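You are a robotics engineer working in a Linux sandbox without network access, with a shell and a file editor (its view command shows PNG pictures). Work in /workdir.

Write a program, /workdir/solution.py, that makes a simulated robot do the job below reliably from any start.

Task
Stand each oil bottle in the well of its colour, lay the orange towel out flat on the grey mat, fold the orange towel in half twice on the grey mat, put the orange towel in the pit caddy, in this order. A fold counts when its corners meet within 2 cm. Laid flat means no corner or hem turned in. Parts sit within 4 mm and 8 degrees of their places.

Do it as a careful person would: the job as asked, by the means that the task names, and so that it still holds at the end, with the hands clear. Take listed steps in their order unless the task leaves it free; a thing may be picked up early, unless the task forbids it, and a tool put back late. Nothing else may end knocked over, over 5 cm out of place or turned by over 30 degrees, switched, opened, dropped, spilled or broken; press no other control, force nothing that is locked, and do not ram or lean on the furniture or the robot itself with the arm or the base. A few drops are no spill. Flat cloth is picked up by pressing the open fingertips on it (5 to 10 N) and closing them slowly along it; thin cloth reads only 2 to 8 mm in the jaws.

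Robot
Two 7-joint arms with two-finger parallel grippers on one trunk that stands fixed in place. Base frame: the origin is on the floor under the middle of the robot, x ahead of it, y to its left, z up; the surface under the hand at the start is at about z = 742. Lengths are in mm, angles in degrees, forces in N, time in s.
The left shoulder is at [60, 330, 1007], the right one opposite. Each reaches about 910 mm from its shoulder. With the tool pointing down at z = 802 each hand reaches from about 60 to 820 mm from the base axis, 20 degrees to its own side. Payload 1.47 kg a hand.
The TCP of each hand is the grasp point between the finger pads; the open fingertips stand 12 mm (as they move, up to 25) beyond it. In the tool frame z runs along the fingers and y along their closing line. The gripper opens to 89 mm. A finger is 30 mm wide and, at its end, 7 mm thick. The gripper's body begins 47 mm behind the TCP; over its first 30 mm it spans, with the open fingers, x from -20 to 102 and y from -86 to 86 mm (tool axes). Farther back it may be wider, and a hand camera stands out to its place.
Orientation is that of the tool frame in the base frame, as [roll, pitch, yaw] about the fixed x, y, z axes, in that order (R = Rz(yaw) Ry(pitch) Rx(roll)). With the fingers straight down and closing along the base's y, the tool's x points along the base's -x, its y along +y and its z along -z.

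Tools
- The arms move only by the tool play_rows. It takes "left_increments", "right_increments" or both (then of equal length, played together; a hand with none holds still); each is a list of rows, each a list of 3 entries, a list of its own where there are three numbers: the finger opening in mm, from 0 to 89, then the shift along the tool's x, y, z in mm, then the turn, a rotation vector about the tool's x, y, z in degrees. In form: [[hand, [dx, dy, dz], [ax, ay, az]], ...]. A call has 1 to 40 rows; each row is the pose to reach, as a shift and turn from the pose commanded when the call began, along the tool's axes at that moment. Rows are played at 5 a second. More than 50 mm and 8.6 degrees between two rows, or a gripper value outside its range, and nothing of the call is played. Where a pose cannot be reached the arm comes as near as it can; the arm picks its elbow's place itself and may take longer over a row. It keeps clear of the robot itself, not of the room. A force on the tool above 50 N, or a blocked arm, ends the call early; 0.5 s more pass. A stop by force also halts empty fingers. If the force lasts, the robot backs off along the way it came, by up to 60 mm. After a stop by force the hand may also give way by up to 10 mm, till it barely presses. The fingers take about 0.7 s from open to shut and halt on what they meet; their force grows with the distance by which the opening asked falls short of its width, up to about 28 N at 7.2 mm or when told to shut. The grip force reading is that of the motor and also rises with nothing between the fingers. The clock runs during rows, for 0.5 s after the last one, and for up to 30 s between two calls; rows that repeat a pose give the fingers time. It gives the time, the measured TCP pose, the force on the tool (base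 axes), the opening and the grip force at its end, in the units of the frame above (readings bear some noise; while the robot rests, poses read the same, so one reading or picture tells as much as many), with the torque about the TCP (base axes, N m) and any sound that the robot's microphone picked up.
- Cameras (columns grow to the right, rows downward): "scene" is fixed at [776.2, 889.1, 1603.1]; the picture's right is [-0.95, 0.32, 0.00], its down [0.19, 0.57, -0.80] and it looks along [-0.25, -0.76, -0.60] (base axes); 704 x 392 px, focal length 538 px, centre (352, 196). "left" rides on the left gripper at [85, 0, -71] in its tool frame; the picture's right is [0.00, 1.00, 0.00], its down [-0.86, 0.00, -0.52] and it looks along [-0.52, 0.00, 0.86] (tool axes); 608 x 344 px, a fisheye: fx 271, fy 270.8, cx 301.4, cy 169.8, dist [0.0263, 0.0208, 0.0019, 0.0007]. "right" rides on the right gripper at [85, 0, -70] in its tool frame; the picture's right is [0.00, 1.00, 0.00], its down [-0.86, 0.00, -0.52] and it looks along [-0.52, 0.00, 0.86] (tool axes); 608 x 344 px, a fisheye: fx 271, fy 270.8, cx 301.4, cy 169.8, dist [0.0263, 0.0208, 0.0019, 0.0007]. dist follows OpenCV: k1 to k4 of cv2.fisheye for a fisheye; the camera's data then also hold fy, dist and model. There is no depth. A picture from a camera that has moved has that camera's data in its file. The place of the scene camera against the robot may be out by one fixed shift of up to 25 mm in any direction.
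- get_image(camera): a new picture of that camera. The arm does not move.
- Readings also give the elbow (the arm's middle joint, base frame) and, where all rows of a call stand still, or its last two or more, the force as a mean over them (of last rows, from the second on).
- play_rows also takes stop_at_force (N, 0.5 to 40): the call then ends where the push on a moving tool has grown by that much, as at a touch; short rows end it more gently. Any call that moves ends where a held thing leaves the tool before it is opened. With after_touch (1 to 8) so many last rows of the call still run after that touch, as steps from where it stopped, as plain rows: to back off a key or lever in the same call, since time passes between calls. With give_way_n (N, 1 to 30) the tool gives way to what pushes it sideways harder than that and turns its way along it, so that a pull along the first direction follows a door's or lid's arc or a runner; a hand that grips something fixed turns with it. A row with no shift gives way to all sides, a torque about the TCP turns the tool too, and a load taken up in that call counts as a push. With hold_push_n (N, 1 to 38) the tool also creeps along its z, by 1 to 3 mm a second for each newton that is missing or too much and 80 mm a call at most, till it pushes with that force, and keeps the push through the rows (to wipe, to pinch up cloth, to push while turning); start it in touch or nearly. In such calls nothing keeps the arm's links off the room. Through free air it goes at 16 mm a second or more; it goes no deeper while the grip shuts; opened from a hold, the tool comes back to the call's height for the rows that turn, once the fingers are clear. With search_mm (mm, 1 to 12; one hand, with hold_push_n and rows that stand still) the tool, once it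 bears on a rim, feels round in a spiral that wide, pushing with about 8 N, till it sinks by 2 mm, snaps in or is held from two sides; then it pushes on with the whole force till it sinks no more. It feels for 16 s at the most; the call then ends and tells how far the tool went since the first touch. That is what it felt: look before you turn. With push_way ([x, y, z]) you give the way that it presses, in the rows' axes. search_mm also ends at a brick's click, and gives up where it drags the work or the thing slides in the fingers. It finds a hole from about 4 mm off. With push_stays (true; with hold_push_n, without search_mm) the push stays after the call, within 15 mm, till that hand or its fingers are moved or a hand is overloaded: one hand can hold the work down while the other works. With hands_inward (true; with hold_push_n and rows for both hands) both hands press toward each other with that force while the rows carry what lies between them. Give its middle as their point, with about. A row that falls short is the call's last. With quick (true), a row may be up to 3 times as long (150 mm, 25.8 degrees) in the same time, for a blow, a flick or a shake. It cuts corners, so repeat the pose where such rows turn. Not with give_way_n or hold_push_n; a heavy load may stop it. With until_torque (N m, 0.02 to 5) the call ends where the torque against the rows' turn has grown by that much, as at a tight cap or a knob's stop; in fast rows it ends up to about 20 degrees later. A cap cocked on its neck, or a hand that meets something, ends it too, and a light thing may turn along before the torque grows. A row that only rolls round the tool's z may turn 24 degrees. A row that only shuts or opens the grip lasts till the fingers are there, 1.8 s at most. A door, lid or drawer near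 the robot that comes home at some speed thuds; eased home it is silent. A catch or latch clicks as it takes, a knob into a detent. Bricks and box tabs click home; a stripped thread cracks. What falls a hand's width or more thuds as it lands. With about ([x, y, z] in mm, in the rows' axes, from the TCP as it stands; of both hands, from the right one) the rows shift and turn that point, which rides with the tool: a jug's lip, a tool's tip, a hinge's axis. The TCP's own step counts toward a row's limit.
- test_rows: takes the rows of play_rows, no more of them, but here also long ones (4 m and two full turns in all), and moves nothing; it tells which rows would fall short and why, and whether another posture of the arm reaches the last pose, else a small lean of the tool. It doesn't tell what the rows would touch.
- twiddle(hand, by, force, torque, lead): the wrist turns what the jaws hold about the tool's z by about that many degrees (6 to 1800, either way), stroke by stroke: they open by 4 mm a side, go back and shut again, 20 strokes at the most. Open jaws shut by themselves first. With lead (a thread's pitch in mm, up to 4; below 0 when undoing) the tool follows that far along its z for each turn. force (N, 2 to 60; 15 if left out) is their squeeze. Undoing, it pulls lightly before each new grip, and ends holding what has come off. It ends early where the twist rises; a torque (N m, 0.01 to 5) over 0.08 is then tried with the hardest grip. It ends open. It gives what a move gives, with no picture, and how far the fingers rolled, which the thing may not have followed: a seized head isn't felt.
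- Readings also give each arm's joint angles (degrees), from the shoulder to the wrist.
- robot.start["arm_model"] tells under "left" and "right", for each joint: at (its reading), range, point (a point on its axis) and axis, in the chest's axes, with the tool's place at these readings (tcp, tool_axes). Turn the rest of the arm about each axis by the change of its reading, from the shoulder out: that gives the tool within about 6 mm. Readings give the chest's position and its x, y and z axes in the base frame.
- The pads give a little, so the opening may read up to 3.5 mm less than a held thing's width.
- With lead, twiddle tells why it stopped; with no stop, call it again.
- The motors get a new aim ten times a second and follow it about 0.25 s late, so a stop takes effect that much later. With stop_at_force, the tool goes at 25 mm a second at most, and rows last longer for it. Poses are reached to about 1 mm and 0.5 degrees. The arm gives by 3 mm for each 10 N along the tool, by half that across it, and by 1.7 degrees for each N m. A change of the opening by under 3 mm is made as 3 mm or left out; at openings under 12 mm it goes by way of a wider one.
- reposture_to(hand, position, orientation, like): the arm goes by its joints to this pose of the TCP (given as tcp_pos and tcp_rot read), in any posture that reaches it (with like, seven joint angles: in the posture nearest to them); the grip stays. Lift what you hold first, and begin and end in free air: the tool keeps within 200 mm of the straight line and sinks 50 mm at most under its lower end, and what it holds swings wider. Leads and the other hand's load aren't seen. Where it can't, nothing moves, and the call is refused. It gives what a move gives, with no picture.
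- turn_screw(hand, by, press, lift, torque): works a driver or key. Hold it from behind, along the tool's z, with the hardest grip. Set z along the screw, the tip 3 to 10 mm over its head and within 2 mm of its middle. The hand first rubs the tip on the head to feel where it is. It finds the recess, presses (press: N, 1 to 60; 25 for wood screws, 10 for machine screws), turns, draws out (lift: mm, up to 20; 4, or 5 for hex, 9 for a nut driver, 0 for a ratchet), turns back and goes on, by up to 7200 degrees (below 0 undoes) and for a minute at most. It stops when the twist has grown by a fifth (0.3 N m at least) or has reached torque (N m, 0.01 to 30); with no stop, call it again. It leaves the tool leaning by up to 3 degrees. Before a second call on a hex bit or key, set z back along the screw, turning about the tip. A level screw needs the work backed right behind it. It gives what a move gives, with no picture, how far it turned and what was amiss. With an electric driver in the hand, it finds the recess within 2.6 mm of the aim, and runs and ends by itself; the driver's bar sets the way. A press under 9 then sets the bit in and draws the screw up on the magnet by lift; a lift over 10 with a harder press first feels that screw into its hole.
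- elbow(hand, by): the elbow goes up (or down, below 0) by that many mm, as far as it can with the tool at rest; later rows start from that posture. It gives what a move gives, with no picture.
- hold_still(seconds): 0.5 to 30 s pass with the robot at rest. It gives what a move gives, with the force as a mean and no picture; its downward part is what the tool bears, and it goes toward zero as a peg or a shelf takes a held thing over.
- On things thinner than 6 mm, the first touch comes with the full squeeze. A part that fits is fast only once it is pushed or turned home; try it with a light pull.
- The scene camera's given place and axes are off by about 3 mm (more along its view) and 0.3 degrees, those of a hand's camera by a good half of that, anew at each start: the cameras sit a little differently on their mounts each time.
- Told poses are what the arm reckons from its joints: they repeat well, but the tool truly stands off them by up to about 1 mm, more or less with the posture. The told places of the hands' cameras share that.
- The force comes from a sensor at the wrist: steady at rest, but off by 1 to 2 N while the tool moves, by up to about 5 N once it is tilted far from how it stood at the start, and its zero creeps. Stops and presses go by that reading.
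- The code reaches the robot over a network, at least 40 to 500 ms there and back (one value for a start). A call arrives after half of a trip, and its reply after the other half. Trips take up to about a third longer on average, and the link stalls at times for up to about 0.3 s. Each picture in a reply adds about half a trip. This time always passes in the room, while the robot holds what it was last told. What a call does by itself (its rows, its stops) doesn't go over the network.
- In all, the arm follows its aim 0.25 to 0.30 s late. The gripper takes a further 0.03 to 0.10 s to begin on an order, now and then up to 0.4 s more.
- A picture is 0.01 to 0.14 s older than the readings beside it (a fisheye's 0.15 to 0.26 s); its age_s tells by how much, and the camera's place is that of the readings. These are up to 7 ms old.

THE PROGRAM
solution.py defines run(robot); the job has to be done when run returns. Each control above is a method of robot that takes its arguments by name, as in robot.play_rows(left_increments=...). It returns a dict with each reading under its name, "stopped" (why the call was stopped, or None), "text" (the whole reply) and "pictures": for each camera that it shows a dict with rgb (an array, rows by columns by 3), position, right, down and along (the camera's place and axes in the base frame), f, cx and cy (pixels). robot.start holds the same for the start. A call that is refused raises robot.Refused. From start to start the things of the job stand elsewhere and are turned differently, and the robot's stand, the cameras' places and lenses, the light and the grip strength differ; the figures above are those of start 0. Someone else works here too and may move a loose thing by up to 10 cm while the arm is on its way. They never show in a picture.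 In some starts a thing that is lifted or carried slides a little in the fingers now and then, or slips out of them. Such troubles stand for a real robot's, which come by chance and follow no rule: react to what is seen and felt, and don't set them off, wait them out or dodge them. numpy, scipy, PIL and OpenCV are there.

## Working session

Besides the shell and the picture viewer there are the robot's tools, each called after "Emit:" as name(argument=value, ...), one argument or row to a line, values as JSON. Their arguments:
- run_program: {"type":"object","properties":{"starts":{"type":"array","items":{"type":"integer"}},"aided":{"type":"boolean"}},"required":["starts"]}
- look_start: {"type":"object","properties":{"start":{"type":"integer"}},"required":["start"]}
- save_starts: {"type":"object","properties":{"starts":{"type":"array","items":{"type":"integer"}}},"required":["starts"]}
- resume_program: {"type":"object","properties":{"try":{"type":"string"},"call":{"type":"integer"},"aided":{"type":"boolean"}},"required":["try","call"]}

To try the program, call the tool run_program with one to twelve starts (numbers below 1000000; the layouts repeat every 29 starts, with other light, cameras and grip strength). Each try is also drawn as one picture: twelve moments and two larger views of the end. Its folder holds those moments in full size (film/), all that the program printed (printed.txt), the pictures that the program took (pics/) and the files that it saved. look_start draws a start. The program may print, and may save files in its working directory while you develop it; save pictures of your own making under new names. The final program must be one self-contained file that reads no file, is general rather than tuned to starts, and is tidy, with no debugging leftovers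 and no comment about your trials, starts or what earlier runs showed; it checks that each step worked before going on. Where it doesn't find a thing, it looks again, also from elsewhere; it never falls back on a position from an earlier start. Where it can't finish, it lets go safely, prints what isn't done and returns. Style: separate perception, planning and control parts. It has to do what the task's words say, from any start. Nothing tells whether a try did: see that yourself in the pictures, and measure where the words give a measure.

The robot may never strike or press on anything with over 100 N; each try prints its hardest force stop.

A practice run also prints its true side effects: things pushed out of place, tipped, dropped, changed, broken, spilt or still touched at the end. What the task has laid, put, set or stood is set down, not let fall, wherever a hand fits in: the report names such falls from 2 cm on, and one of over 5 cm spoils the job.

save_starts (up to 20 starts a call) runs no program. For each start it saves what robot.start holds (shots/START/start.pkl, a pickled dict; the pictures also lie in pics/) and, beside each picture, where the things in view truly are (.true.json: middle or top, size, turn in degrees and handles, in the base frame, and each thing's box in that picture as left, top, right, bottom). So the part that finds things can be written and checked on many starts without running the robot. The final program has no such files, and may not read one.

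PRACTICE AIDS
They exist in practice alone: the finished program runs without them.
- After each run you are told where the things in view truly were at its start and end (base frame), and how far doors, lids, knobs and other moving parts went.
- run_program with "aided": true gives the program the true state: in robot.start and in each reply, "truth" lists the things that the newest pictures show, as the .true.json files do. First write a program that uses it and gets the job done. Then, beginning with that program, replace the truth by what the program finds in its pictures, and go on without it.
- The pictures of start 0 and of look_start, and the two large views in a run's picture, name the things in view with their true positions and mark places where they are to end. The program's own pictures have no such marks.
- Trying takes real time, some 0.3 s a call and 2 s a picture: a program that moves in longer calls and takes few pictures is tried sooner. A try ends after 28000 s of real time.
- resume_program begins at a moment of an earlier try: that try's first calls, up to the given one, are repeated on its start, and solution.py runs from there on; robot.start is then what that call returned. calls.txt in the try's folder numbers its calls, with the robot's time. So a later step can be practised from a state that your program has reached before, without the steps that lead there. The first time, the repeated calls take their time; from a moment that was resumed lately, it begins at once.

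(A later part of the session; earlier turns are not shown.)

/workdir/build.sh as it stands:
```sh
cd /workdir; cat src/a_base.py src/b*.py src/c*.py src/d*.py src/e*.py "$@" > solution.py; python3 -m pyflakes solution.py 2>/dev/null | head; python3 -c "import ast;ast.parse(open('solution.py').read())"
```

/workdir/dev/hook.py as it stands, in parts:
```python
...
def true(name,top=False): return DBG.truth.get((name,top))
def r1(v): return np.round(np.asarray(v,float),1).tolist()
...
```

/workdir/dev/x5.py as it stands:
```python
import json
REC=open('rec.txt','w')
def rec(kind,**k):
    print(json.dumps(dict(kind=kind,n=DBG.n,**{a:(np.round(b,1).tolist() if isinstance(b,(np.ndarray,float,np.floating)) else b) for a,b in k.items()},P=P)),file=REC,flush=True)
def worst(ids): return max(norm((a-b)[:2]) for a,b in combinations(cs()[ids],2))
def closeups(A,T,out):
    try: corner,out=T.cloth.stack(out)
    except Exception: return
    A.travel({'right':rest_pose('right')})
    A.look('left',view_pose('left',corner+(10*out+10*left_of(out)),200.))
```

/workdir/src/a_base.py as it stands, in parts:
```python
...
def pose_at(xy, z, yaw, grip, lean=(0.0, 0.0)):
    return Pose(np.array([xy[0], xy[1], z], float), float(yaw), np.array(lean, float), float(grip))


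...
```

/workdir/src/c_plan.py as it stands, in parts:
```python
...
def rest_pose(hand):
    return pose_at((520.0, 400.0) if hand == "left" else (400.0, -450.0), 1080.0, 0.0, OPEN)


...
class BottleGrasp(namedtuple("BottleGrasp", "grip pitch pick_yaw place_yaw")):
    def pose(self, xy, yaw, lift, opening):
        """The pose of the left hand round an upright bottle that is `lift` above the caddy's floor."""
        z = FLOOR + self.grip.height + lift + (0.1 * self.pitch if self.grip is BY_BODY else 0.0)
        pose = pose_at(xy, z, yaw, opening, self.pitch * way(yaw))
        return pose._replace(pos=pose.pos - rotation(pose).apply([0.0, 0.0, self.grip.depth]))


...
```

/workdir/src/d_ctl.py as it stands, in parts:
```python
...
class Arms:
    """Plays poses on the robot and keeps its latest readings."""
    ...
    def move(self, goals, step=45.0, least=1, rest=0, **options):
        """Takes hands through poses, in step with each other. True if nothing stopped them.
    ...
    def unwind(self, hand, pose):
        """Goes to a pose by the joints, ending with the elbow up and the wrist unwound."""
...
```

```bash
cd /workdir && cat src/c_plan2.py src/b_see2.py
```

```text
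# ---------------------------------------------------------------------------- clearances

Room = namedtuple("Room", "caddy mat")


def balls(hand, pose):
    """Centres and radii of balls that cover a hand, its wrist and its forearm."""
    finger = pose.grip / 2 + 2.0
    shape = np.array([[0, -finger, 5, 16], [0, finger, 5, 16], [0, -finger - 6, -28, 20],
                      [0, finger + 6, -28, 20], [0, -62, -66, 25], [0, 62, -66, 25],
                      [0, 0, -72, 32], [45, 0, -72, 27], [82, 0, -72, 26], [0, 0, -135, 50],
                      [0, 0, -190, 50], [0, 0, -WRIST_TO_TCP, 60]], float)
    centres = pose.pos + rotation(pose).apply(shape[:, :3])
    back = [*-way(bearing(hand, centres[-1])), 0.35]
    forearm = centres[-1] + np.outer([76, 150, 225, 300], back)
    return np.vstack([centres, forearm]), np.append(shape[:, 3], [62.0] * 4)


def gap_between(poses):
    """The clearance between the two arms."""
    (a, a_radii), (b, b_radii) = (balls(hand, poses[hand]) for hand in HANDS)
    return float((np.linalg.norm(a[:, None] - b, axis=2) - a_radii[:, None] - b_radii).min())


def gap_to_room(caddy, hand, pose):
    """The clearance from an arm to the caddy and its bottles, and from all but the fingers to the table."""
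    centres, radii = balls(hand, pose)
    offsets = (centres[:, :2] - caddy.middle) @ np.transpose([caddy.inward, caddy.row])
    to_walls = np.abs(offsets - [WELLS_TO_MIDDLE, 0.0]) - np.array(CADDY_SIZE) / 2
    to_bottles = np.abs(offsets) - [BOTTLE_RADIUS, 2 * WELL_PITCH + BOTTLE_RADIUS]
    gaps = [np.linalg.norm(np.column_stack([level, centres[:, 2] - top]).clip(0), axis=1) - radii
            for level, top in ((to_walls, RIM + 4.0), (to_bottles, FLOOR + BOTTLE_HEIGHT))]
    return float(min(np.min(gaps), (centres[:, 2] - radii)[4:].min() - TABLE))


def least_gap(start, legs):
    """The least clearance between the arms on their way through poses."""
    poses, gaps = dict(start), []
    for leg in legs:
        gaps += [gap_between({h: blend(h, poses[h], leg.get(h, poses[h]), share) for h in HANDS})
                 for share in np.linspace(0.125, 1.0, 8)]
        poses.update(leg)
    return min(gaps)


def plan_travel(now, goals):
    """Legs that take the hands to their goals through free air without meeting each other."""
    ends = {**now, **goals}
    singly = [[{hand: goals[hand]} for hand in order if hand in goals] for order in (HANDS, HANDS[::-1])]
    aside = [[{a: rest_pose(a)}, {b: ends[b]}] + ([{a: goals[a]}] if a in goals else [])
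             for a, b in (HANDS, HANDS[::-1]) if b in goals]
    apart = [[{hand: rest_pose(hand) for hand in HANDS}, goals]]
    options = [[goals]] + singly + aside + apart
    wanted = min(40.0, gap_between(now) - 1.0, gap_between(ends) - 1.0 if len(goals) == 2 else 40.0)
    return max(options, key=lambda legs: min(least_gap(now, legs), wanted))


def awkwardness(room, hand, pose):
    """The cost of a pose; over 10 where the arm can't take it or would come near something.

    The farther the robot stands from the table, the less room its elbows have behind it.
    """
    too_near = max(225.0, -room.mat.depth(np.zeros(2)) - 60.0) - norm(wrist_of(hand, pose)[0][:2])
    return (norm(pose.lean) / 25.0 + (abs(roll(hand, pose)) / 150.0) ** 4
            + max(abs(roll(hand, pose)) - 145.0, 0.0) + max(too_near, 0.0) + max(too_near / 60.0 + 1.0, 0.0)
            + max(stretch(hand, pose) - FULL_STRETCH, 0.0)
            + 2.0 * max(12.0 - gap_to_room(room.caddy, hand, pose), 0.0)
            + 2.0 * max(RIGHT_LIMIT + 16.0 - room.mat.side(balls(hand, pose)[0][:2, :2]).min(), 0.0))


# --------------------------------------------------------------------- spreading the towel

class Pinch(namedtuple("Pinch", "pose slide")):
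    """The open hand on the cloth, and the way that it slides while it shuts."""

    def shut(self, pressed):
        """Poses that shut the hand, given the one in which its open fingers press on the cloth."""
        return [shifted(pressed, self.slide)._replace(grip=0.0)]


class EdgePinch(namedtuple("EdgePinch", "pose inward scoop")):
    """The inner finger stands still on the cloth while the outer one sweeps the edge up against it.
    The hand leans `scoop` degrees further meanwhile, which keeps the outer finger on the mat."""

    def shut(self, pressed):
        def half_gap(tilt, gap):
            level, upward = gap / 2 * way(tilt)
            return np.array([*(level * self.inward), upward])

        tilt = pressed.lean @ self.inward
        inner, lean = fingertip(pressed) + half_gap(tilt, pressed.grip), pressed.lean + self.scoop * self.inward
        return [by_fingertip(Pose(inner - half_gap(tilt + self.scoop, gap), pressed.yaw, lean, grip))
                for gap, grip in ((pressed.grip / 2, pressed.grip / 2), (9.0, 0.0))]


Hold = namedtuple("Hold", "places span stale")
Hold.__doc__ = "Where the hands let go, how far apart, and for how many rounds the towel has opened no more."


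class Pair(namedtuple("Pair", "yaws span out slant")):
    """Two hands whose fingertips hold the towel `span` apart, across the heading `out`.

    `yaws` gives the yaw of each against that heading; they lean toward each other by `slant`.
    """

    def at(self, middle, z):
        left = left_of(way(self.out))
        return {hand: within_reach(hand, pose_at(middle + side * self.span / 2 * left, z,
                                                 self.out + self.yaws[hand], 0.0, -side * self.slant * left))
                for hand, side in zip(HANDS, (1.0, -1.0))}


def pair_of(poses, slant=0.0):
    across = (fingertip(poses["left"]) - fingertip(poses["right"]))[:2]
    out = heading(across) - 90.0
    return Pair({hand: wrap(pose.yaw - out) for hand, pose in poses.items()}, norm(across), out, slant)


def middle_of(poses):
    return np.mean([fingertip(pose)[:2] for pose in poses.values()], axis=0)


def pinch_at(hand, xy, yaw, opening, slide=(0.0, 0.0), pitch=0.0):
    """A pinch with both fingertips on the table: for reach, it may only tip about its closing line."""
    outward = np.sign(way(yaw) @ way(bearing(hand, xy)))
    for extra in range(0, 31, 2):
        tilt = np.clip(pitch + outward * extra, -30.0, 30.0)
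        pose = by_fingertip(pose_at(xy + np.clip(0.6 * tilt, -7.0, 7.0) * way(yaw), TABLE, yaw,
                                    opening, tilt * way(yaw)))
        if stretch(hand, pose) < EASY_STRETCH:
            break
    return Pinch(pose, np.array(slide, float))


def approach(pinches):
    """The poses from which the hands come down on the cloth."""
    return {hand: drawn_in(hand, shifted(pinch.pose, z=150.0)) for hand, pinch in pinches.items()}


def clear_side(room, front, length, width):
    """How far to the left of the mat's middle the towel can lie, clear of the caddy."""
    wells = np.array([room.caddy.well(colour) for colour in room.caddy.order])
    for side in np.arange(200.0 - width / 2, width / 2 - 240.0, -5.0):
        hem = np.linspace(*(room.mat.place(front + depth, side + width / 2) for depth in (0.0, length)), 20)
        if (min(room.caddy.distance(xy) for xy in hem) > 30.0
                and np.linalg.norm(hem[:14, None] - wells, axis=2).min() > 90.0):
            break
    return float(side)


def plan_lift(mat, poses, slant):
    """Legs that lift the towel with both hands and bring it over the front of the mat."""
    middle, front = middle_of(poses), mat.place(110.0, 0.0)
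    raised = {hand: drawn_in(hand, shifted(pose, z=170.0)._replace(grip=0.0)) for hand, pose in poses.items()}
    square = pair_of(poses, slant)._replace(out=heading(mat.out))
    return [raised, square.at((middle + front) / 2, CARRY), square.at(front, CARRY)]


def can_lift(mat, pinches, slant):
    """Whether both hands can pinch, lift and lay without meeting or winding a wrist round."""
    poses = {hand: pinch.pose for hand, pinch in pinches.items()}
    if gap_between(poses) < 18.0:
        return False
    legs = [poses] + plan_lift(mat, poses, slant)
    legs.append(pair_of(legs[-1], slant).at(mat.place(300.0, -40.0), TABLE + 30.0))
    rolls = np.array([[roll(hand, leg[hand]) for hand in HANDS] for leg in legs])
    return (np.abs(rolls).max() < 148.0 and np.abs(np.diff(rolls, axis=0)).max() < 150.0
            and least_gap(approach(pinches), legs) > 18.0)


def straddles(room, hand, tip, inset):
    """Ways in which a hand can take a tip of the towel between its fingers, with their costs."""
    xy, opening = tip.xy + inset * tip.inward, 38.0 + inset
    for _ in range(12):
        fingers = xy + np.outer([-0.5, 0.5], opening * left_of(tip.inward))
        if room.mat.depth(fingers).min() < -12.0 or room.mat.side(fingers).min() < RIGHT_LIMIT + 20.0:
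            xy, opening = xy + 3.0 * tip.inward, min(opening + 5.0, 86.0)
    moved = norm(xy - tip.xy) - inset
    options = [(abs(skew) / 50.0, pinch_at(hand, xy, heading(tip.inward) + turn + skew, opening, pitch=pitch))
               for turn, skew, pitch in product((0.0, 180.0), (0.0, 30.0, -30.0), (0.0, 20.0, -20.0))]
    return [(cost + moved / 20.0 + awkwardness(room, hand, pinch.pose), pinch) for cost, pinch in options]


def hem_pinches(room, hand, tip, along):
    """Ways in which a hand can gather a square corner along one of its hems, with their costs."""
    inward = left_of(along) * np.sign(left_of(along) @ tip.inward)
    xy = tip.xy + 11.0 * inward + 19.0 * along
    if not (85.0 < tip.angle < 118.0 and 0.5 < along @ tip.inward < 0.87 and room.mat.depth(tip.xy) > -12.0):
        return []
    options = [pinch_at(hand, xy, heading(inward) + turn, 42.0, 16.0 * along, pitch)
               for turn, pitch in product((0.0, 180.0), (0.0, 13.0, -13.0, 24.0, -24.0))]
    return [(awkwardness(room, hand, pinch.pose), pinch) for pinch in options]


def doubt(tip):
    """True corners are mostly sharp, and the stripe runs far from them."""
    return max(tip.angle - 108.0, 0.0) / 8.0 + 2.0 * np.clip((60.0 - tip.to_stripe) / 30.0, 0.0, 1.0)


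def promise(edge, lengthwise):
    """What holding an edge by its ends is worth: a short hem most, part of a long hem least."""
    straight = np.clip((0.25 - edge.bulge / edge.length) / 0.15, 0.0, 1.0)
    worth = (1.5 * straight * (edge.length < 395.0) - max(220.0 - edge.length, 0.0) / 30.0
             + min(edge.length, 300.0) / 200.0 - 2.0 * lengthwise * (edge.length < 330.0))
    if edge.stripe_off is not None and edge.length < 290.0:
        worth += 3.0 * (np.clip((80.0 - abs(edge.stripe_off)) / 35.0, 0.0, 1.0) * (0.5 + 0.5 * straight)
                        * np.clip((50.0 - edge.stripe_slant) / 20.0, 0.0, 1.0))
    return worth


def repetition(last, left, right):
    """The cost of taking the towel once more in the way that has just led nowhere."""
    if last is None:
        return 0.0
    again = sum(np.linalg.norm(last.places - tip.xy, axis=1).min() < 75.0 for tip in (left, right))
    return 5.0 * (last.span > WIDE_HOLD and norm(left.xy - right.xy) > WIDE_HOLD) + 2.5 * last.stale * (again == 2)


def plan_tips(room, cloth, inset, last):
    """Pinches for both hands on the two most promising tips that they can take together."""
    tips, plans = cloth.tips(), []
    known = {(hand, tip.index): straddles(room, hand, tip, inset) for hand in HANDS for tip in tips}
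    for left, right in permutations(tips, 2):
        across = left.xy - right.xy
        if norm(across) < 125.0 or unit(across) @ room.mat.left < -0.35:
            continue
        options = [[(cost + 0.8, pinch) for cost, pinch in known[hand, tip.index]]
                   + hem_pinches(room, hand, tip, along)
                   for hand, tip, along in (("left", left, -unit(across)), ("right", right, unit(across)))]
        base = (doubt(left) + doubt(right) + repetition(last, left, right)
                - promise(cloth.edge(left, right), cloth.lengthwise(left.xy, right.xy)))
        base += 0.7 * (left_of(across) @ (left.inward + right.inward) > 0.0)
        plans += [(base + 0.4 * (cost + more), {"left": a, "right": b})
                  for (cost, a), (more, b) in product(*options) if max(cost, more) < 6.0]
    for cost, plan in sorted(plans, key=lambda entry: entry[0])[:3000]:
        if can_lift(room.mat, plan, TRAIL_SLANT):
            dbg('tips',[(r1(t.xy),round(t.angle)) for t in tips],round(cost,1))
            return plan
    return None


def plan_tip(room, cloth, inset):
    """A pinch for one hand on the likeliest corner."""
    options = [(doubt(tip) + cost + (hand == "left"), {hand: pinch}) for tip in cloth.tips() for hand in HANDS
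               for cost, pinch in straddles(room, hand, tip, inset)]
    options += [(6.0 + awkwardness(room, hand, pinch.pose), {hand: pinch}) for hand in HANDS
                for pinch in (pinch_at(hand, cloth.middle, yaw, 60.0) for yaw in range(0, 360, 45))]
    return min(options, key=lambda entry: entry[0])[1]


def plan_hem(room, cloth):
    """Pinches on the corners of a short hem that lies flat and doesn't face away from the robot."""
    for left, right in permutations(cloth.tips(), 2):
        edge, across = cloth.edge(left, right), unit(left.xy - right.xy)
        if (edge.stripe_off is None or not 222.0 < edge.length < 270.0 or edge.bulge > 12.0
                or abs(edge.stripe_off) > 28.0 or edge.stripe_slant > 8.0 or across @ room.mat.left < -0.3
                or left_of(across) @ left.inward > 0.0):
            continue
        options = hem_pinches(room, "left", left, -across), hem_pinches(room, "right", right, across)
        plans = [(cost + more, {"left": a, "right": b}) for (cost, a), (more, b) in product(*options)]
        for cost, plan in sorted(plans, key=lambda entry: entry[0]):
            if cost < 6.0 and can_lift(room.mat, plan, 0.0):
                return plan
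    return None


def plan_trail(room, pair):
    """Legs that draw the hanging towel away from the robot, so that its free end trails.

    A wide hold is laid askew, which turns one of the short hems toward the robot.
    """
    mat, low, options = room.mat, TABLE + 25.0, []
    hang = min(TOWEL_LENGTH * TOWEL_WIDTH / (pair.span + 45.0), TOWEL_LENGTH) - 15.0
    skew = TRAIL_SKEW if pair.span > WIDE_HOLD else 0.0
    for less, depth, side in product((0.0, 30.0, 60.0), (310.0, 285.0, 260.0), range(30, -101, -15)):
        laying = pair._replace(span=min(pair.span, 370.0) - less * (skew > 0.0), out=heading(mat.out) + skew)
        poses = laying.at(mat.place(depth, side), low)
        left, right = (fingertip(poses[hand])[:2] for hand in HANDS)
        faults = [-215.0 - mat.side(right), 55.0 - room.caddy.distance(left), norm(poses["left"].lean) - 42.0,
                  18.0 - gap_between(poses)]
        faults += [10.0 - gap_to_room(room.caddy, hand, pose._replace(grip=60.0)) for hand, pose in poses.items()]
        options.append((max(0.0, *faults), len(options), laying, depth, side))
        if not options[-1][0]:
            break
    fault, _, laying, depth, side = min(options)
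    first, touch = 15.0 + laying.span / 2 * np.sin(np.radians(skew)), TABLE + hang
    travel = depth - first
    half = max(touch - 0.4 * travel, low + 0.45 * (touch - low))
    stops = [(first - 25.0, CARRY), (first - 25.0, min(touch + 45.0, CARRY)), (first, touch + 10.0), (first + 0.55 * travel, half),
             (depth, max(half - 0.55 * travel, low + 10.0)), (depth, low + fault)]
    return [laying.at(mat.place(depth, side), z) for depth, z in stops]


def plan_lay(room, pair, length, width):
    """Legs that lay the towel flat toward the robot, and where its middle comes to lie."""
    front = FRONT if length > width else FRONT - 20.0
    side = clear_side(room, front, length, width)
    stops = ((length + 13.0, CARRY - TABLE), (length + 13.0, length - 2.0), (length - 69.0, length - 95.0),
             (105.0, 93.0), (15.0, 19.0), (-10.0, 5.0))
    return ([pair.at(room.mat.place(front + depth, side), TABLE + z) for depth, z in stops],
            room.mat.place(front + length / 2, side))


def plan_draw(mat, hand, pose):
    """Legs in which one hand lifts the towel and draws it out along the front of the mat."""
    toward, middle = (-1.0, 45.0) if hand == "right" else (1.0, 50.0)
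    stops = [(pose.pos[:2], max(pose.pos[2], TABLE + 200.0)), (mat.place(80.0, middle - 170.0 * toward), CARRY + 20.0),
             (mat.place(100.0, middle + 160.0 * toward), TABLE + 95.0), (mat.place(100.0, middle + 170.0 * toward), TABLE + 25.0)]
    wrist = np.clip(roll(hand, pose), -120.0, 120.0)
    return [{hand: within_reach(hand, pose_at(xy, z, bearing(hand, xy) + wrist, 0.0))} for xy, z in stops]
# ------------------------------------------------------------------------ mat and towel

class Mat(namedtuple("Mat", "middle out")):
    """`out` runs along the mat's sides, away from the robot."""

    @property
    def left(self):
        return left_of(self.out)

    def place(self, depth, side):
        """The place `depth` behind the mat's front edge and `side` to the left of its middle."""
        return self.middle + (depth - MAT_SIZE[0] / 2) * self.out + side * self.left

    def depth(self, xy):
        return (xy - self.middle) @ self.out + MAT_SIZE[0] / 2

    def side(self, xy):
        return (xy - self.middle) @ self.left

    def margin(self, points):
        """How far the outermost of some points lies inside the mat."""
        offsets = np.abs((np.asarray(points) - self.middle) @ np.transpose([self.out, self.left]))
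        return float((MAT_SIZE / 2 - offsets).min())


def find_mat(picture, middle):
    """The rectangle of the mat's size that is grey inside its edge and wood outside it."""
    plan = Plan(picture, middle, 600.0, TABLE, 3.0)
    red, _, blue = cv2.split(plan.rgb)
    warmth = np.clip(((red - blue) / (red + blue + 0.02) - 0.06) / 0.06, -1, 1) * plan.seen
    grid = np.dstack(np.mgrid[-122:123, -122:123] * plan.step)
    best, mat = 0.3, None
    for angle in range(-44, 45, 2):
        axes = np.transpose([way(angle), way(angle + 90)])
        beyond = (np.abs(grid @ axes) - MAT_SIZE / 2).max(2)
        outside, inside = (beyond > 0) & (beyond < 15), (beyond < 0) & (beyond > -15)
        kernel = np.float32(outside / outside.sum() - inside / inside.sum()) / 2
        fit = cv2.filter2D(np.float32(warmth), -1, kernel, borderType=cv2.BORDER_CONSTANT)
        if fit.max() > best:
            best = fit.max()
            mat = Mat(plan.place(*np.unravel_index(fit.argmax(), fit.shape)), way(angle))
    return mat


Tip = namedtuple("Tip", "xy inward angle to_stripe index")
Edge = namedtuple("Edge", "length bulge stripe_off stripe_slant")
Edge.__doc__ = """A piece of the outline: how far it strays from its chord, how far from its middle
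the stripe runs into it, and by how many degrees the stripe is out of square there."""


class Box(namedtuple("Box", "middle out depth width")):
    def place(self, depth, side):
        """The place so far behind the middle and to the left of it."""
        return self.middle + depth * self.out + side * left_of(self.out)

    @property
    def corners(self):
        return np.array([self.place(a * self.depth / 2, b * self.width / 2)
                         for a, b in ((-1, 1), (-1, -1), (1, -1), (1, 1))])


def fit_line(points):
    """A point on the line through points, and its direction."""
    return points.mean(0), np.linalg.svd(points - points.mean(0), full_matrices=False)[2][0]


def crossing(a, b):
    return a[0] + a[1] * (left_of(b[1]) @ (b[0] - a[0])) / (left_of(b[1]) @ a[1])


class Cloth:
    """The towel's outline, counterclockwise with a point every PITCH mm."""

    PITCH = 2.0

    def __init__(self, plan, mask, white):
        contour = max(cv2.findContours(mask, cv2.RETR_EXTERNAL, cv2.CHAIN_APPROX_NONE)[0], key=len)
        points = plan.origin + plan.step * contour[:, 0, ::-1]
        points = np.mean([np.roll(points, k, 0) for k in range(-2, 3)], axis=0)
        if cv2.contourArea(np.float32(points), True) < 0:
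            points = points[::-1]
        run = np.cumsum(np.linalg.norm(points - np.roll(points, 1, 0), axis=1))
        marks = np.arange(run[0], run[-1], self.PITCH)
        self.outline = np.transpose([np.interp(marks, run, column) for column in points.T])
        self.area = cv2.contourArea(np.float32(self.outline))
        self.spread = self.area / (TOWEL_LENGTH * TOWEL_WIDTH)
        self.middle = plan.xy[mask > 0].mean(0)
        tangent = np.roll(self.outline, -3, 0) - np.roll(self.outline, 3, 0)
        normal = tangent[:, ::-1] * [-1, 1] / np.linalg.norm(tangent, axis=1)[:, None].clip(1e-6)
        self.stripe = plan.xy[cv2.erode(np.uint8(white), plan.disc(3.0)) > 0]
        self.whole = plan.at(plan.seen, self.outline - 5.0 * normal).min() > 0.5

    def run(self, first, last):
        """Indices of the outline from one index to another."""
        count = len(self.outline)
        return (first + np.arange((last - first) % count + 1)) % count

    def tips(self):
        """The corners of the outline, in their order along it."""
        ahead = np.roll(self.outline, -11, 0) - self.outline
        behind = np.roll(self.outline, 11, 0) - self.outline
        angles = np.degrees(np.arctan2(behind[:, 1], behind[:, 0])
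                            - np.arctan2(ahead[:, 1], ahead[:, 0])) % 360
        least = np.min([np.roll(angles, k) for k in range(-9, 10)], axis=0)
        return [Tip(self.outline[i], unit(unit(ahead[i]) + unit(behind[i])), angles[i],
                    np.linalg.norm(self.stripe - self.outline[i], axis=1).min(initial=200.0), i)
                for i in np.flatnonzero((angles == least) & (angles < 145))]

    def edge(self, first, second):
        """Describes the outline between two tips, taken the shorter way round."""
        points = self.outline[min(self.run(first.index, second.index),
                                  self.run(second.index, first.index), key=len)]
        along, length = unit(second.xy - first.xy), norm(second.xy - first.xy)
        bulge = np.abs((points - first.xy) @ left_of(along)).max()
        gaps = np.linalg.norm(self.stripe[:, None] - points[::3], axis=2).min(1, initial=99.0)
        if not (gaps < 8.0).any():
            return Edge(length, bulge, None, None)
        end = np.median(self.stripe[gaps < 8.0], axis=0)
        near = self.stripe[np.linalg.norm(self.stripe - end, axis=1) < 70.0]
        slant = np.degrees(np.arcsin(min(abs(unit(near.mean(0) - end) @ along), 1.0)))
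        return Edge(length, bulge, (end - first.xy) @ along - length / 2, slant)

    def lengthwise(self, a, b):
        """How nearly (0 to 1) the stripe runs along the line between two places; 0 if it hardly shows."""
        if len(self.stripe) < 300:
            return 0.0
        middle, along = fit_line(self.stripe)
        spreads = ((self.stripe - middle) @ np.transpose([along, left_of(along)])).std(0)
        return float(along @ unit(a - b)) ** 2 if spreads[0] > max(30.0, 2.2 * spreads[1]) else 0.0

    def is_flat(self):
        """Whether the outline has the towel's full size and four square corners."""
        box = self.box(way(0.0))
        tips = np.array([tip.xy for tip in self.tips() if tip.angle < 120.0] or [self.middle])
        gaps = np.linalg.norm(tips[:, None] - box.corners, axis=2).min(0)
        return (self.spread > 0.965 and gaps.max() < 24.0 and max(box.depth, box.width) > TOWEL_LENGTH
                and min(box.depth, box.width) > TOWEL_WIDTH - 7.0)

    def corners(self, box):
        """Where the lines along the four sides meet: near left, near right, far right, far left."""
        ends, lines = box.corners, []
        for start, end in zip(ends, np.roll(ends, -1, 0)):
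            along, across = ((self.outline - start) @ axis for axis in (unit(end - start), left_of(unit(end - start))))
            lines.append(fit_line(self.outline[(np.abs(along / norm(end - start) - 0.5) < 0.36) & (np.abs(across) < 40.0)]))
        return np.array([crossing(lines[k - 1], lines[k]) for k in range(4)])

    def stack(self, out):
        """Where the packet's outermost layers end at its far left corner, and the direction of its long sides."""
        box = self.box(out)
        near_left, _, far_right, far_left = self.corners(box)
        out = unit(unit(far_left - near_left) + left_of(unit(far_right - far_left)) + box.out)
        axes = np.array([out, left_of(out)])
        near = self.outline[np.linalg.norm(self.outline - far_left, axis=1) < 50.0]
        return ((near @ axes.T).max(0) - MARGIN) @ axes, out

    def reach(self, xy, direction):
        """How far the outline lies from a place inside it."""
        along, beside = ((self.outline - xy) @ axis for axis in (direction, left_of(direction)))
        return float(np.median(along[(along > 0.0) & (np.abs(beside) < 20.0)]))

    def box(self, out):
        """The least rectangle round the outline; its `out` is the side nearest to that given."""
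        angle = cv2.minAreaRect(np.float32(self.outline))[2]
        out = max((way(angle + 90 * k) for k in range(4)), key=lambda side: side @ out)
        axes = np.array([out, left_of(out)])
        low, high = np.percentile(self.outline @ axes.T, [2, 98], axis=0)
        return Box((low + high) / 2 @ axes, out, *(high - low))


def find_towel(picture, middle, z=TABLE + 4.0):
    """The largest orange patch, with the white stripe that runs through it."""
    plan = Plan(picture, middle, 480.0, z, 1.25)
    red, green, _ = cv2.split(plan.rgb)
    tint = cv2.GaussianBlur((red - green) / (red + green + 0.04), (0, 0), 0.8)
    vivid = (tint > 0.175) & (plan.saturation > 0.55) & plan.seen
    core = np.uint8(vivid & (np.abs(plan.hue - 23.0) < 9.0))
    core = cv2.morphologyEx(core, cv2.MORPH_OPEN, plan.disc(4.0))
    count, labels = cv2.connectedComponents(cv2.dilate(core, plan.disc(22.0)))
    areas = np.bincount(labels[core > 0], minlength=count) * plan.step ** 2
    reds = np.bincount(labels[vivid & (np.abs(wrap(plan.hue)) < 8.0)], minlength=count)
    areas[reds * plan.step ** 2 > 0.15 * areas] = 0.0        # the tape gun's roll has a red hub
    if areas.max() < 9000.0:
        return None
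    near = labels == areas.argmax()
    core = near & (core > 0)
    orange = near & (tint > 0.62 * np.median(tint[core])) & (plan.hue > 8.0) & (plan.hue < 40.0)
    orange = cv2.morphologyEx(np.uint8(orange & plan.seen), cv2.MORPH_OPEN, plan.disc(2.5))
    between = cv2.morphologyEx(orange, cv2.MORPH_CLOSE, plan.disc(45.0)) > 0
    level = cv2.blur(green * core, (91, 91)) / cv2.blur(np.float32(core), (91, 91)).clip(1e-3)
    pale = plan.saturation < 0.3
    beside = np.uint8(pale & (green > 1.6 * level)) & cv2.dilate(orange, plan.disc(34.0))
    white = (between & pale & (green > 1.25 * level)) | (cv2.morphologyEx(beside, cv2.MORPH_OPEN, plan.disc(2.5)) > 0)
    mask = cv2.morphologyEx(orange | np.uint8(white), cv2.MORPH_CLOSE, plan.disc(4.0))
    return Cloth(plan, mask, white)
```

```bash
cd /workdir && sed -n '196,212p;230,243p;308,325p' runs/075_start110/log.txt | sed 's/F\[[^]]*\]//g' | cut -c1-260; python3 - <<'E'
import pickle,glob,json
import numpy as np
for s in range(29):
    f=glob.glob(f'/workdir/shots/{s}/pics/*scene*.true.json') or glob.glob(f'/workdir/shots/{s}/*scene*.true.json')
    if not f: print(s,'none'); continue
    t=json.load(open(f[0]))
    t=t if isinstance(t,list) else t.get('things',t)
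    m=[x for x in t if 'mat' in x['name']]
    print(s,[(x['name'],x.get('middle') or x.get('top'),x.get('turn')) for x in m][:1])
E
```

```text
pic 25 right [[541, -199, 746], [522, 22, 780], [359, 17, 744], [255, -107, 748]] 0.63
SPREAD 25 0.63
tips [([258.1, -105.0], 100), ([506.7, -180.6], 131), ([542.5, -196.0], 86), ([551.1, 59.1], 85), ([407.1, 97.9], 138), ([294.4, 60.5], 136)] -1.2
   . 321.9 play l9 [538.8, 39.6, 916.1]  w41.6/0.1 q[24, 20, 8, 100, -3, 60, -28] e[191, 262, 1264] r9 [272.6, -94.6, 917.2]  w55.6/0.1 q[52, -27, -4, 151, -2, 56, 15] e[10, -401, 1292]   
   . 323.4 play l3 [540.9, 41.4, 827.2]  w41.6/0.0 q[24, 27, 8, 105, -4, 48, -27] e[219, 251, 1244] r3 [273.0, -95.2, 827.2]  w55.6/0.0 q[52, -15, -4, 158, -2, 37, 14] e[48, -351, 1304]   
   . 326.6 play l15 [540.7, 40.4, 778.5]  w41.6/0.4 q[25, 32, 7, 106, -6, 42, -26] e[238, 240, 1228] {'stop_at_force': 2.5} stopped in row 13 (left hand): the force on the tool changed by as much as was asked;  now lies on the row's line, as far along as the t
   . 330.2 play r15 [273.1, -95.1, 767.1]  w56.1/0.3 q[52, -2, -4, 160, 0, 22, 13] e[87, -299, 1302] {'stop_at_force': 2.5} stopped in row 15 (right hand): the force on the tool changed by as much as was asked;  now lies on the row's line, as far along as the 
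   . 331.9 play l5 [541.1, 40.2, 775.8]  w42.0/1.1 q[25, 32, 7, 106, -6, 42, -26] e[240, 240, 1226] r5 [273.5, -94.7, 765.8]  w56.1/0.8 q[52, -2, -4, 160, 0, 22, 13] e[89, -299, 1302] {'hold_push_n': 7.0}  
   . 334.6 play l10 [529.9, 32.8, 777.2]  w7.6/20.0 q[26, 31, 7, 108, -6, 40, -24] e[233, 239, 1231] r10 [274.0, -93.2, 769.0]  w5.7/6.3 q[52, -3, -4, 160, -1, 22, 13] e[86, -302, 1302] {'hold_push_n': 7.0}  
   . 336.7 play l6 [528.8, 32.3, 942.7]  w6.3/16.7 q[24, 18, 9, 99, -3, 64, -26] e[183, 264, 1270] r6 [273.1, -94.3, 935.4]  w5.2/5.4 q[50, -28, -2, 149, -1, 59, 14] e[2, -401, 1290]   
   . 340.1 play l11 [428.9, 64.6, 1073.4]  w6.3/16.3 q[20, -13, 7, 116, 19, 68, 0] e[44, 329, 1304] r11 [331.3, -172.0, 1069.0]  w5.2/5.2 q[52, -43, -23, 137, -1, 74, -40] e[-27, -472, 1252]  stopped in row 9 (right hand): the arm was blocked (forearm on somet
   . 343.1 play l5 [406.3, 72.7, 1102.2]  w6.3/16.0 q[20, -19, 6, 118, 23, 72, 7] e[17, 340, 1301] r5 [344.5, -188.8, 1099.2]  w5.2/5.4 q[50, -43, -26, 132, 1, 77, -53] e[-30, -471, 1253]  stopped in row 4 (right hand): the arm was blocked (forearm on somethin
   . 346.4 play l3 [381.7, 80.5, 1133.0]  w6.3/16.3 q[18, -24, 5, 119, 27, 75, 15] e[-10, 348, 1294] r3 [358.7, -210.9, 1132.4]  w5.2/5.0 q[49, -42, -29, 126, 4, 81, -67] e[-29, -469, 1254]  stopped in row 3 (right hand): the arm was blocked (forearm on someth
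   . 349.5 play l3 [338.5, 55.0, 1151.8]  w6.3/16.0 q[19, -30, 8, 122, 31, 76, 24] e[-40, 357, 1286] r3 [334.5, -246.2, 1146.0]  w5.2/4.7 q[46, -41, -32, 121, 7, 94, -77] e[-31, -462, 1258]  stopped in row 3 (right hand): the arm was blocked (forearm on someth
   . 350.4 play l1 [327.4, 48.3, 1156.0]  w6.3/16.4 q[20, -32, 9, 122, 32, 76, 27] e[-47, 359, 1283] r1 [330.1, -261.3, 1156.1]  w5.2/5.7 q[46, -41, -34, 118, 7, 97, -79] e[-31, -465, 1256]   
   . 353.9 play l20 [327.8, 68.2, 1157.1]  w6.3/16.5 q[19, -32, 7, 121, 30, 80, 26] e[-45, 359, 1284] r20 [328.9, -277.5, 1152.0]  w5.2/5.2 q[42, -42, -33, 119, 7, 97, -82] e[-43, -459, 1253] {'stop_at_force': 2.0} stopped in row 9 (right hand): the arm was bl
   . 356.2 play l7 [512.2, 70.2, 1159.6]  w6.1/15.7 q[17, 8, 10, 78, 8, 90, 30] e[143, 295, 1291] r7 [512.7, -255.9, 1159.9]  w5.2/4.8 q[48, -3, -42, 88, 8, 93, -93] e[101, -336, 1302]   
SPREAD 27 0.57
tips [([224.4, -281.3], 61), ([397.9, -118.8], 100), ([454.1, 1.0], 100), ([346.1, 94.1], 134), ([203.5, 81.9], 97)] -2.3
   . 388.9 play l10 [436.1, -1.0, 916.9]  w56.5/0.1 q[30, 9, 12, 115, -2, 57, 17] e[139, 271, 1287] r10 [217.3, 74.4, 915.5]  w55.6/0.1 q[50, 1, 28, 126, -22, 62, 118] e[74, -276, 1299]   
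   . 390.4 play l3 [436.6, 0.0, 827.1]  w56.5/0.1 q[30, 17, 12, 120, -5, 43, 19] e[172, 252, 1272] r3 [218.3, 74.4, 825.7]  w55.6/0.0 q[50, 11, 27, 130, -32, 50, 128] e[108, -235, 1284]   
   . 393.9 play l15 [436.8, -0.6, 767.3]  w56.5/0.2 q[31, 24, 10, 122, -8, 34, 21] e[199, 235, 1252] {'stop_at_force': 2.5} stopped in row 15 (left hand): the force on the tool changed by as much as was asked;  now lies on the row's line, as far along as the t
   . 397.5 play r15 [218.4, 74.7, 766.5]  w55.6/0.0 q[52, 20, 24, 130, -41, 44, 136] e[132, -202, 1265] {'stop_at_force': 2.5} stopped in row 14 (right hand): the force on the tool changed by as much as was asked;  now lies on the row's line, as far along as t
   . 399.2 play l5 [436.3, -3.2, 765.1]  w57.1/2.3 q[31, 25, 11, 121, -7, 34, 21] e[201, 235, 1250] r5 [219.5, 75.3, 765.3]  w56.5/1.8 q[52, 20, 23, 130, -42, 44, 136] e[133, -202, 1265] {'hold_push_n': 7.0}  
   . 408.5 play l10 [437.1, -3.0, 769.7]  w7.6/10.3 q[31, 24, 11, 121, -7, 34, 20] e[199, 236, 1253] r10 [219.2, 77.0, 769.8]  w7.6/13.8 q[52, 20, 24, 130, -41, 45, 136] e[131, -203, 1267] {'hold_push_n': 7.0}  
   . 410.6 play l6 [436.1, -1.8, 936.6]  w7.1/9.1 q[29, 8, 13, 113, -2, 59, 17] e[133, 276, 1291] r6 [219.4, 74.7, 935.2]  w7.6/14.3 q[49, -1, 28, 124, -21, 64, 116] e[69, -282, 1300]   
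   . 414.8 play l18 [330.0, 86.6, 1156.9]  w6.3/7.1 q[15, -32, 7, 121, 30, 83, 104] e[-49, 353, 1283] r18 [333.8, -158.9, 1156.4]  w7.6/14.0 q[66, -41, -34, 119, 3, 87, -44] e[23, -486, 1256]   
   . 416.6 play l3 [330.8, 79.1, 1157.2]  w6.3/7.0 q[15, -32, 8, 121, 31, 82, 105] e[-46, 352, 1284] r3 [333.3, -164.7, 1156.3]  w7.6/13.5 q[62, -40, -32, 119, 5, 88, -46] e[13, -477, 1261]  stopped in row 2 (right hand): the arm was blocked (forearm on someth
   . 417.8 play l3 [328.4, 58.1, 1156.2]  w6.3/6.7 q[16, -31, 10, 120, 32, 80, 106] e[-44, 349, 1284] r3 [333.6, -184.0, 1156.3]  w7.6/13.9 q[61, -41, -33, 119, 4, 89, -48] e[6, -484, 1256]  stopped in row 3 (right hand): the arm was blocked (forearm on someth
   . 419.9 play l2 [329.2, 46.4, 1156.5]  w6.3/6.8 q[16, -30, 12, 120, 33, 79, 107] e[-41, 348, 1285] r2 [331.8, -191.7, 1154.9]  w7.6/13.3 q[56, -40, -31, 119, 6, 90, -51] e[-2, -473, 1259]  stopped in row 2 (right hand): the arm was blocked (forearm on somet
   . 421.7 play l32 [329.1, 55.8, 1156.3]  w6.3/7.4 q[16, -30, 11, 120, 32, 80, 107] e[-43, 348, 1286] r32 [331.4, -201.3, 1155.0]  w7.6/13.9 q[56, -41, -31, 120, 5, 91, -52] e[-7, -476, 1257] {'stop_at_force': 2.0} stopped in row 5 (right hand): the force on 
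   . 561.7 play r4 [357.6, -86.9, 805.4]  w8.0/23.3 q[99, 54, -50, 102, -1, 88, 45] e[58, -69, 1152]   
   . 563.2 play r4 [357.6, -46.4, 812.4]  w8.0/22.9 q[96, 57, -48, 92, 0, 95, 45] e[69, -60, 1135]   
   . 564.3 play r2 [357.1, -25.3, 810.0]  w8.0/23.2 q[96, 57, -48, 90, 3, 94, 45] e[71, -62, 1136]   
   . 565.8 play r4 [357.9, 21.4, 802.0]  w8.0/23.0 q[94, 56, -46, 86, 7, 91, 47] e[77, -66, 1142]   
   . 566.9 play r2 [356.6, 39.8, 792.8]  w8.0/22.7 q[94, 54, -45, 87, 10, 86, 47] e[80, -70, 1149]   
   . 569.9 play r11 [356.7, 72.9, 813.0]  w30.0/0.0 q[92, 57, -45, 76, 11, 94, 48] e[89, -62, 1135]   
   . 571.4 play r3 [356.9, 72.6, 933.0]  w30.0/0.1 q[92, 50, -49, 69, 7, 107, 44] e[91, -83, 1171]   
   . 574.1 play l10 [519.8, 399.8, 1079.8]  w88.8/0.0 q[-6, -3, -3, 101, 0, 81, -8] e[98, 336, 1301] r10 [329.4, 3.1, 905.1]  w88.8/0.1 q[123, -20, -62, 140, -49, 50, 93] e[142, -371, 1290]   
pic 32 right [[454, 66, 749], [443, 76, 751], [435, 60, 763], [451, 60, 744]] 0.27
   . 576.5 play r11 [347.2, -113.9, 952.5]  w88.8/0.1 q[102, -48, -50, 147, -53, 70, 80] e[139, -514, 1227]  stopped in row 5 (right hand): the arm was blocked (forearm on something outside);  is now the measured one 
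   . 578.4 repo r0 [345.7, -114.0, 956.4]  w88.8/0.0 q[96, -44, -45, 147, -48, 66, 77] e[113, -504, 1242]  stopped (right hand): the arm was blocked (forearm on something outside);  is now the measured one 
   . 581.3 play l11 [415.4, 114.7, 845.6]  w88.8/0.1 q[14, -8, 19, 156, 8, 10, -6] e[66, 311, 1304]   
pic 33 left [[454, 66, 749], [443, 76, 751], [435, 60, 763], [451, 60, 744]] 0.27
   . 583.4 play l19 [415.6, 112.6, 846.1]  w86.1/0.0 q[14, -7, 20, 156, 9, 11, -4] e[66, 310, 1304] r19 [346.3, -119.8, 959.4]  w88.8/0.1 q[90, -42, -42, 148, -45, 64, 73] e[95, -498, 1250]  stopped in row 2 (right hand): the arm was blocked (forearm on someth
   . 585.2 repo r0 [346.5, -120.0, 959.3]  w88.8/0.1 q[41, -31, 0, 151, -13, 49, 48] e[-21, -400, 1285]   
   . 589.5 play l18 [435.0, 44.2, 827.0]  w61.9/0.0 q[18, 18, 17, 118, 1, 53, 126] e[187, 271, 1270]   
   . 593.0 play l15 [435.5, 44.5, 769.7]  w62.4/0.6 q[20, 25, 16, 119, 0, 46, 126] e[215, 260, 1250] {'stop_at_force': 2.5} stopped in row 14 (left hand): the force on the tool changed by as much as was asked;  now lies on the row's line, as far along as the t
   . 594.7 play l5 [436.7, 44.6, 767.3]  w63.6/4.5 q[19, 25, 16, 119, 0, 45, 126] e[216, 259, 1250] {'hold_push_n': 12.0}  
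0 [('grey mat', [565.0, -305.0, 741.0], None)]
1 [('grey mat', [465.0, -255.0, 741.0], None)]
2 [('grey mat', [465.0, -205.0, 741.0], None)]
3 [('grey mat', [515.0, -305.0, 741.0], None)]
4 [('grey mat', [515.0, -155.0, 741.0], None)]
5 [('grey mat', [465.0, -205.0, 741.0], None)]
6 [('grey mat', [515.0, -105.0, 741.0], None)]
7 [('grey mat', [465.0, -255.0, 741.0], None)]
8 [('grey mat', [515.0, -255.0, 741.0], None)]
9 [('grey mat', [565.0, -105.0, 741.0], None)]
10 [('grey mat', [515.0, -205.0, 741.0], None)]
11 [('grey mat', [615.0, -205.0, 741.0], None)]
12 [('grey mat', [515.0, -305.0, 741.0], None)]
13 [('grey mat', [615.0, -205.0, 741.0], None)]
14 [('grey mat', [565.0, -105.0, 741.0], None)]
15 [('grey mat', [565.0, -155.0, 741.0], None)]
16 [('grey mat', [565.0, -155.0, 741.0], None)]
17 [('grey mat', [565.0, -155.0, 741.0], None)]
18 [('grey mat', [515.0, -255.0, 741.0], None)]
19 [('grey mat', [465.0, -305.0, 741.0], None)]
20 [('grey mat', [465.0, -105.0, 741.0], None)]
21 [('grey mat', [615.0, -155.0, 741.0], None)]
22 [('grey mat', [565.0, -155.0, 741.0], None)]
23 [('grey mat', [465.0, -105.0, 741.0], None)]
24 [('grey mat', [465.0, -255.0, 741.0], None)]
25 [('grey mat', [565.0, -255.0, 741.0], None)]
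26 [('grey mat', [565.0, -255.0, 741.0], None)]
27 [('grey mat', [465.0, -255.0, 741.0], None)]
28 [('grey mat', [515.0, -255.0, 741.0], None)]
```

View /workdir/runs/075_start110/film.png

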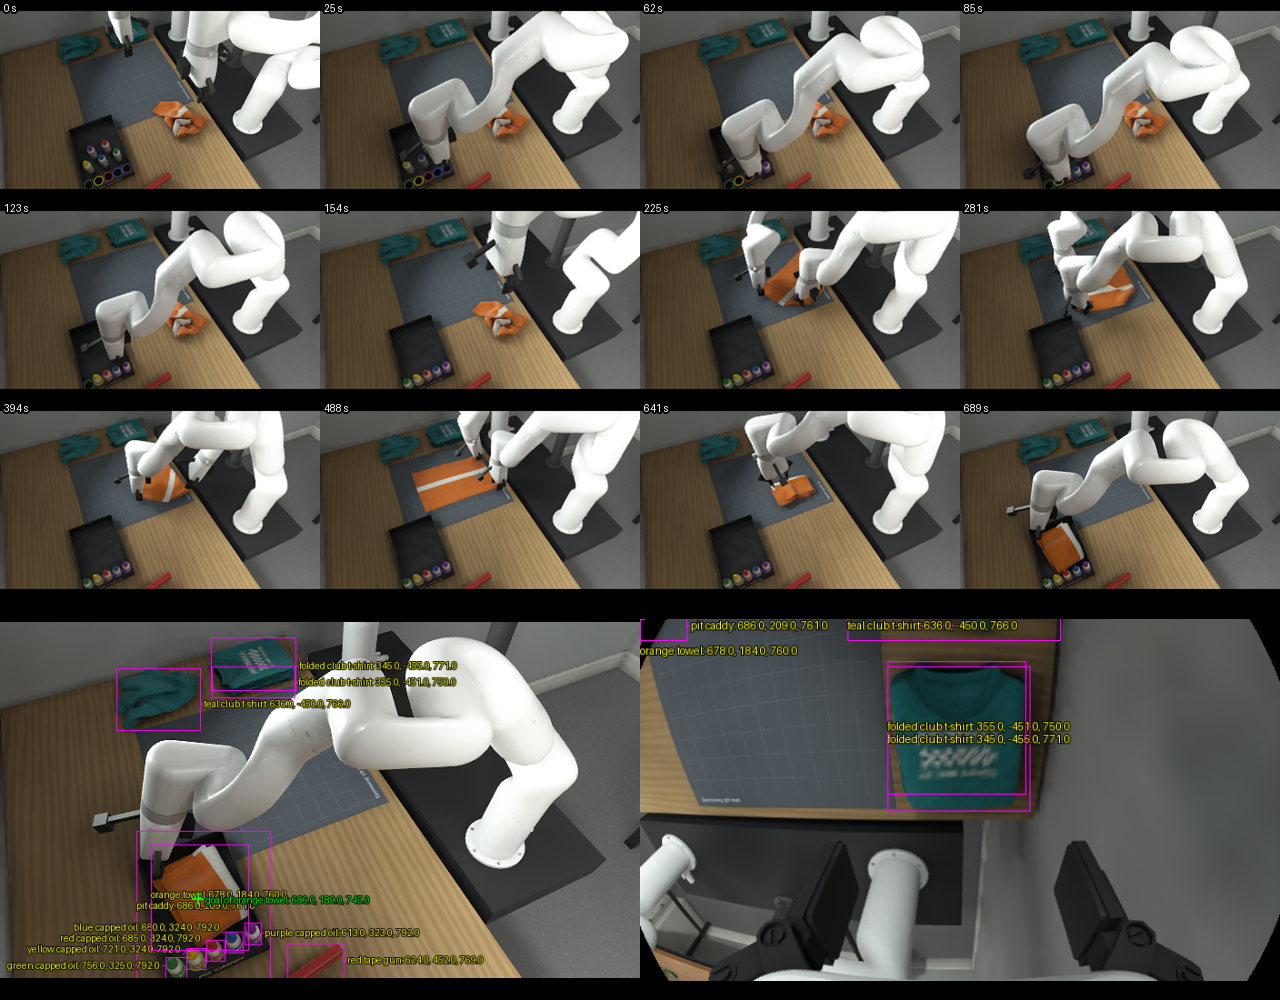

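```bash
cd /workdir && python3 - <<'E'
import re,glob
mats=[(565,-305),(465,-255),(465,-205),(515,-305),(515,-155),(465,-205),(515,-105),(465,-255),(515,-255),(565,-105),(515,-205),(615,-205),(515,-305),(615,-205),(565,-105),(565,-155),(565,-155),(565,-155),(515,-255),(465,-305),(465,-105),(615,-155),(565,-155),(465,-105),(465,-255),(565,-255),(565,-255),(465,-255),(515,-255)]
import collections
mn=collections.defaultdict(list)
for f in sorted(glob.glob('runs/*_start*/log.txt')):
    s=int(re.search(r'start(\d+)',f).group(1)); m=mats[s%29]; n=0
    for l in open(f):
        es=re.findall(r'([lr])\d+ \[[^\]]*\].*?e\[(-?\d+), (-?\d+), (-?\d+)\]',l)
        if 'blocked' in l:
            n+=1
            if n<3: print(f[5:-8],m,es,l[l.index('stopped'):][:95].strip())
        else:
            for h,x,y,z in es: mn[m[0],h].append(int(x))
for k in sorted(mn): print(k,sorted(mn[k])[:6])
E
cat > dev/e76.py <<'E'
def run(robot):
    A=Arms(robot)
    A.unwind('right',rest_pose('right')); A.unwind('left',rest_pose('left'))
    def show(t): print(t,np.round(A.reading['right_joint angles']).astype(int).tolist(),np.int32(A.reading['right_elbow']).tolist(),r1(A.pose('right').pos),A.reading['time'])
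    for _ in range(2):
        A.unwind('right',pose_at((273,-94),935,40.,0.)); show('a')
        A.move({'right':pose_at((331,-172),1069,50.,0.,(0,22))},step=30.); show('b')
        A.reading=robot.elbow(hand='right',by=200. if _ else 30.); show('elbow'); print(A.reading['text'][:0], A.reading['stopped'])
        A.move({'right':pose_at((330,-261),1156,80.,0.,(0,30))},step=30.); show('c')
        A.reading=robot.elbow(hand='right',by=200.); show('elbow')
    A.unwind('right',pose_at((357,40),830,90.,0.,(0,-45))); show('d')
    A.move({'right':pose_at((357,72),933,90.,0.,(0,-45))}); show('e')
    A.reading=robot.elbow(hand='right',by=200.); show('elbow')
    A.move({'right':pose_at((329,3),905,0.,0.,(20,0))}); show('f')
    A.reading=robot.elbow(hand='right',by=200.); show('elbow'); print(A.reading['text'])
E
sh build.sh dev/x3.py dev/x5.py dev/e76.py dev/hook.py
```

```text
033_start17 (565, -155) [('l', '39', '145', '1240'), ('r', '152', '-549', '1185')] stopped in row 3 (right hand): the arm was blocked (forearm on something outside);  is now the
033_start17 (565, -155) [('r', '175', '-550', '1172')] stopped in row 16 (right hand): the arm was blocked (forearm on something outside);  is now the
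044_start20 (465, -105) [('l', '-108', '255', '1241'), ('r', '123', '-465', '1265')] stopped in row 7 (right hand): the arm was blocked (forearm on something outside);  is now the
044_start20 (465, -105) [('l', '-105', '255', '1242'), ('r', '124', '-454', '1269')] stopped in row 2 (right hand): the arm was blocked (forearm on something outside);  is now the
055_start14 (565, -105) [('l', '136', '291', '1291'), ('r', '14', '-463', '1269')] stopped in row 12 (right hand): the arm was blocked (forearm on something outside);  is now the
055_start14 (565, -105) [('l', '103', '331', '1302'), ('r', '-10', '-475', '1257')] stopped in row 7 (right hand): the arm was blocked (forearm on something outside);  is now the
055_start16 (565, -155) [('l', '63', '274', '1299'), ('r', '1', '-529', '1220')] stopped in row 4 (right hand): the arm was blocked (forearm on something outside);  is now the
055_start16 (565, -155) [('l', '25', '270', '1297'), ('r', '-4', '-525', '1222')] stopped in row 4 (right hand): the arm was blocked (forearm on something outside);  is now the
055_start2 (465, -205) [('l', '130', '399', '1288'), ('r', '3', '-584', '1152')] stopped in row 3 (right hand): the arm was blocked (forearm on something outside);  is now the
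055_start2 (465, -205) [('l', '127', '395', '1290'), ('r', '-29', '-567', '1162')] stopped in row 4 (right hand): the arm was blocked (forearm on something outside);  is now the
055_start5 (465, -205) [('l', '-107', '353', '1252'), ('r', '19', '-558', '1194')] stopped in row 4 (right hand): the arm was blocked (forearm on something outside);  is now the
055_start5 (465, -205) [('l', '-107', '358', '1251'), ('r', '2', '-571', '1172')] stopped in row 3 (right hand): the arm was blocked;  is now the measured one
056_start14 (565, -105) [('l', '32', '335', '1303'), ('r', '22', '-459', '1272')] stopped in row 10 (right hand): the arm was blocked (forearm on something outside);  is now the
056_start14 (565, -105) [('l', '189', '208', '1246'), ('r', '-34', '-472', '1251')] stopped in row 6 (right hand): the arm was blocked;  is now the measured one
056_start22 (565, -155) [('r', '36', '-542', '1214')] stopped in row 11 (right hand): the arm was blocked (forearm on something outside);  is now the
056_start9 (565, -105) [('r', '-17', '-466', '1259')] stopped in row 12 (right hand): the arm was blocked;  is now the measured one
056_start9 (565, -105) [('l', '176', '306', '1280'), ('r', '-30', '-459', '1259')] stopped in row 11 (right hand): the arm was blocked (forearm on something outside);  is now the
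061_start4 (515, -155) [('r', '203', '-363', '1265')] stopped in row 2 (right hand): the arm was blocked;  is now the measured one
072_start101 (565, -105) [('r', '-13', '-477', '1255')] stopped in row 7 (right hand): the arm was blocked;  is now the measured one
072_start101 (565, -105) [('r', '-26', '-464', '1258')] stopped in row 8 (right hand): the arm was blocked (forearm on something outside);  is now the
075_start107 (465, -105) [('r', '20', '-487', '1256')] stopped in row 6 (right hand): the arm was blocked (forearm on something outside);  is now the
075_start110 (465, -105) [('l', '44', '329', '1304'), ('r', '-27', '-472', '1252')] stopped in row 9 (right hand): the arm was blocked (forearm on something outside);  is now the
075_start110 (465, -105) [('l', '17', '340', '1301'), ('r', '-30', '-471', '1253')] stopped in row 4 (right hand): the arm was blocked (forearm on something outside);  is now the
(465, 'l') [-199, -196, -195, -195, -193, -188]
(465, 'r') [-212, -208, -206, -205, -203, -201]
(515, 'l') [-160, -159, -155, -148, -142, -142]
(515, 'r') [-200, -188, -180, -174, -173, -169]
(565, 'l') [-139, -132, -130, -129, -127, -126]
(565, 'r') [-161, -147, -143, -134, -131, -123]
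(615, 'l') [-104, -91, -81, -66, -65, -63]
(615, 'r') [-89, -88, -85, -66, -66, -65]
```

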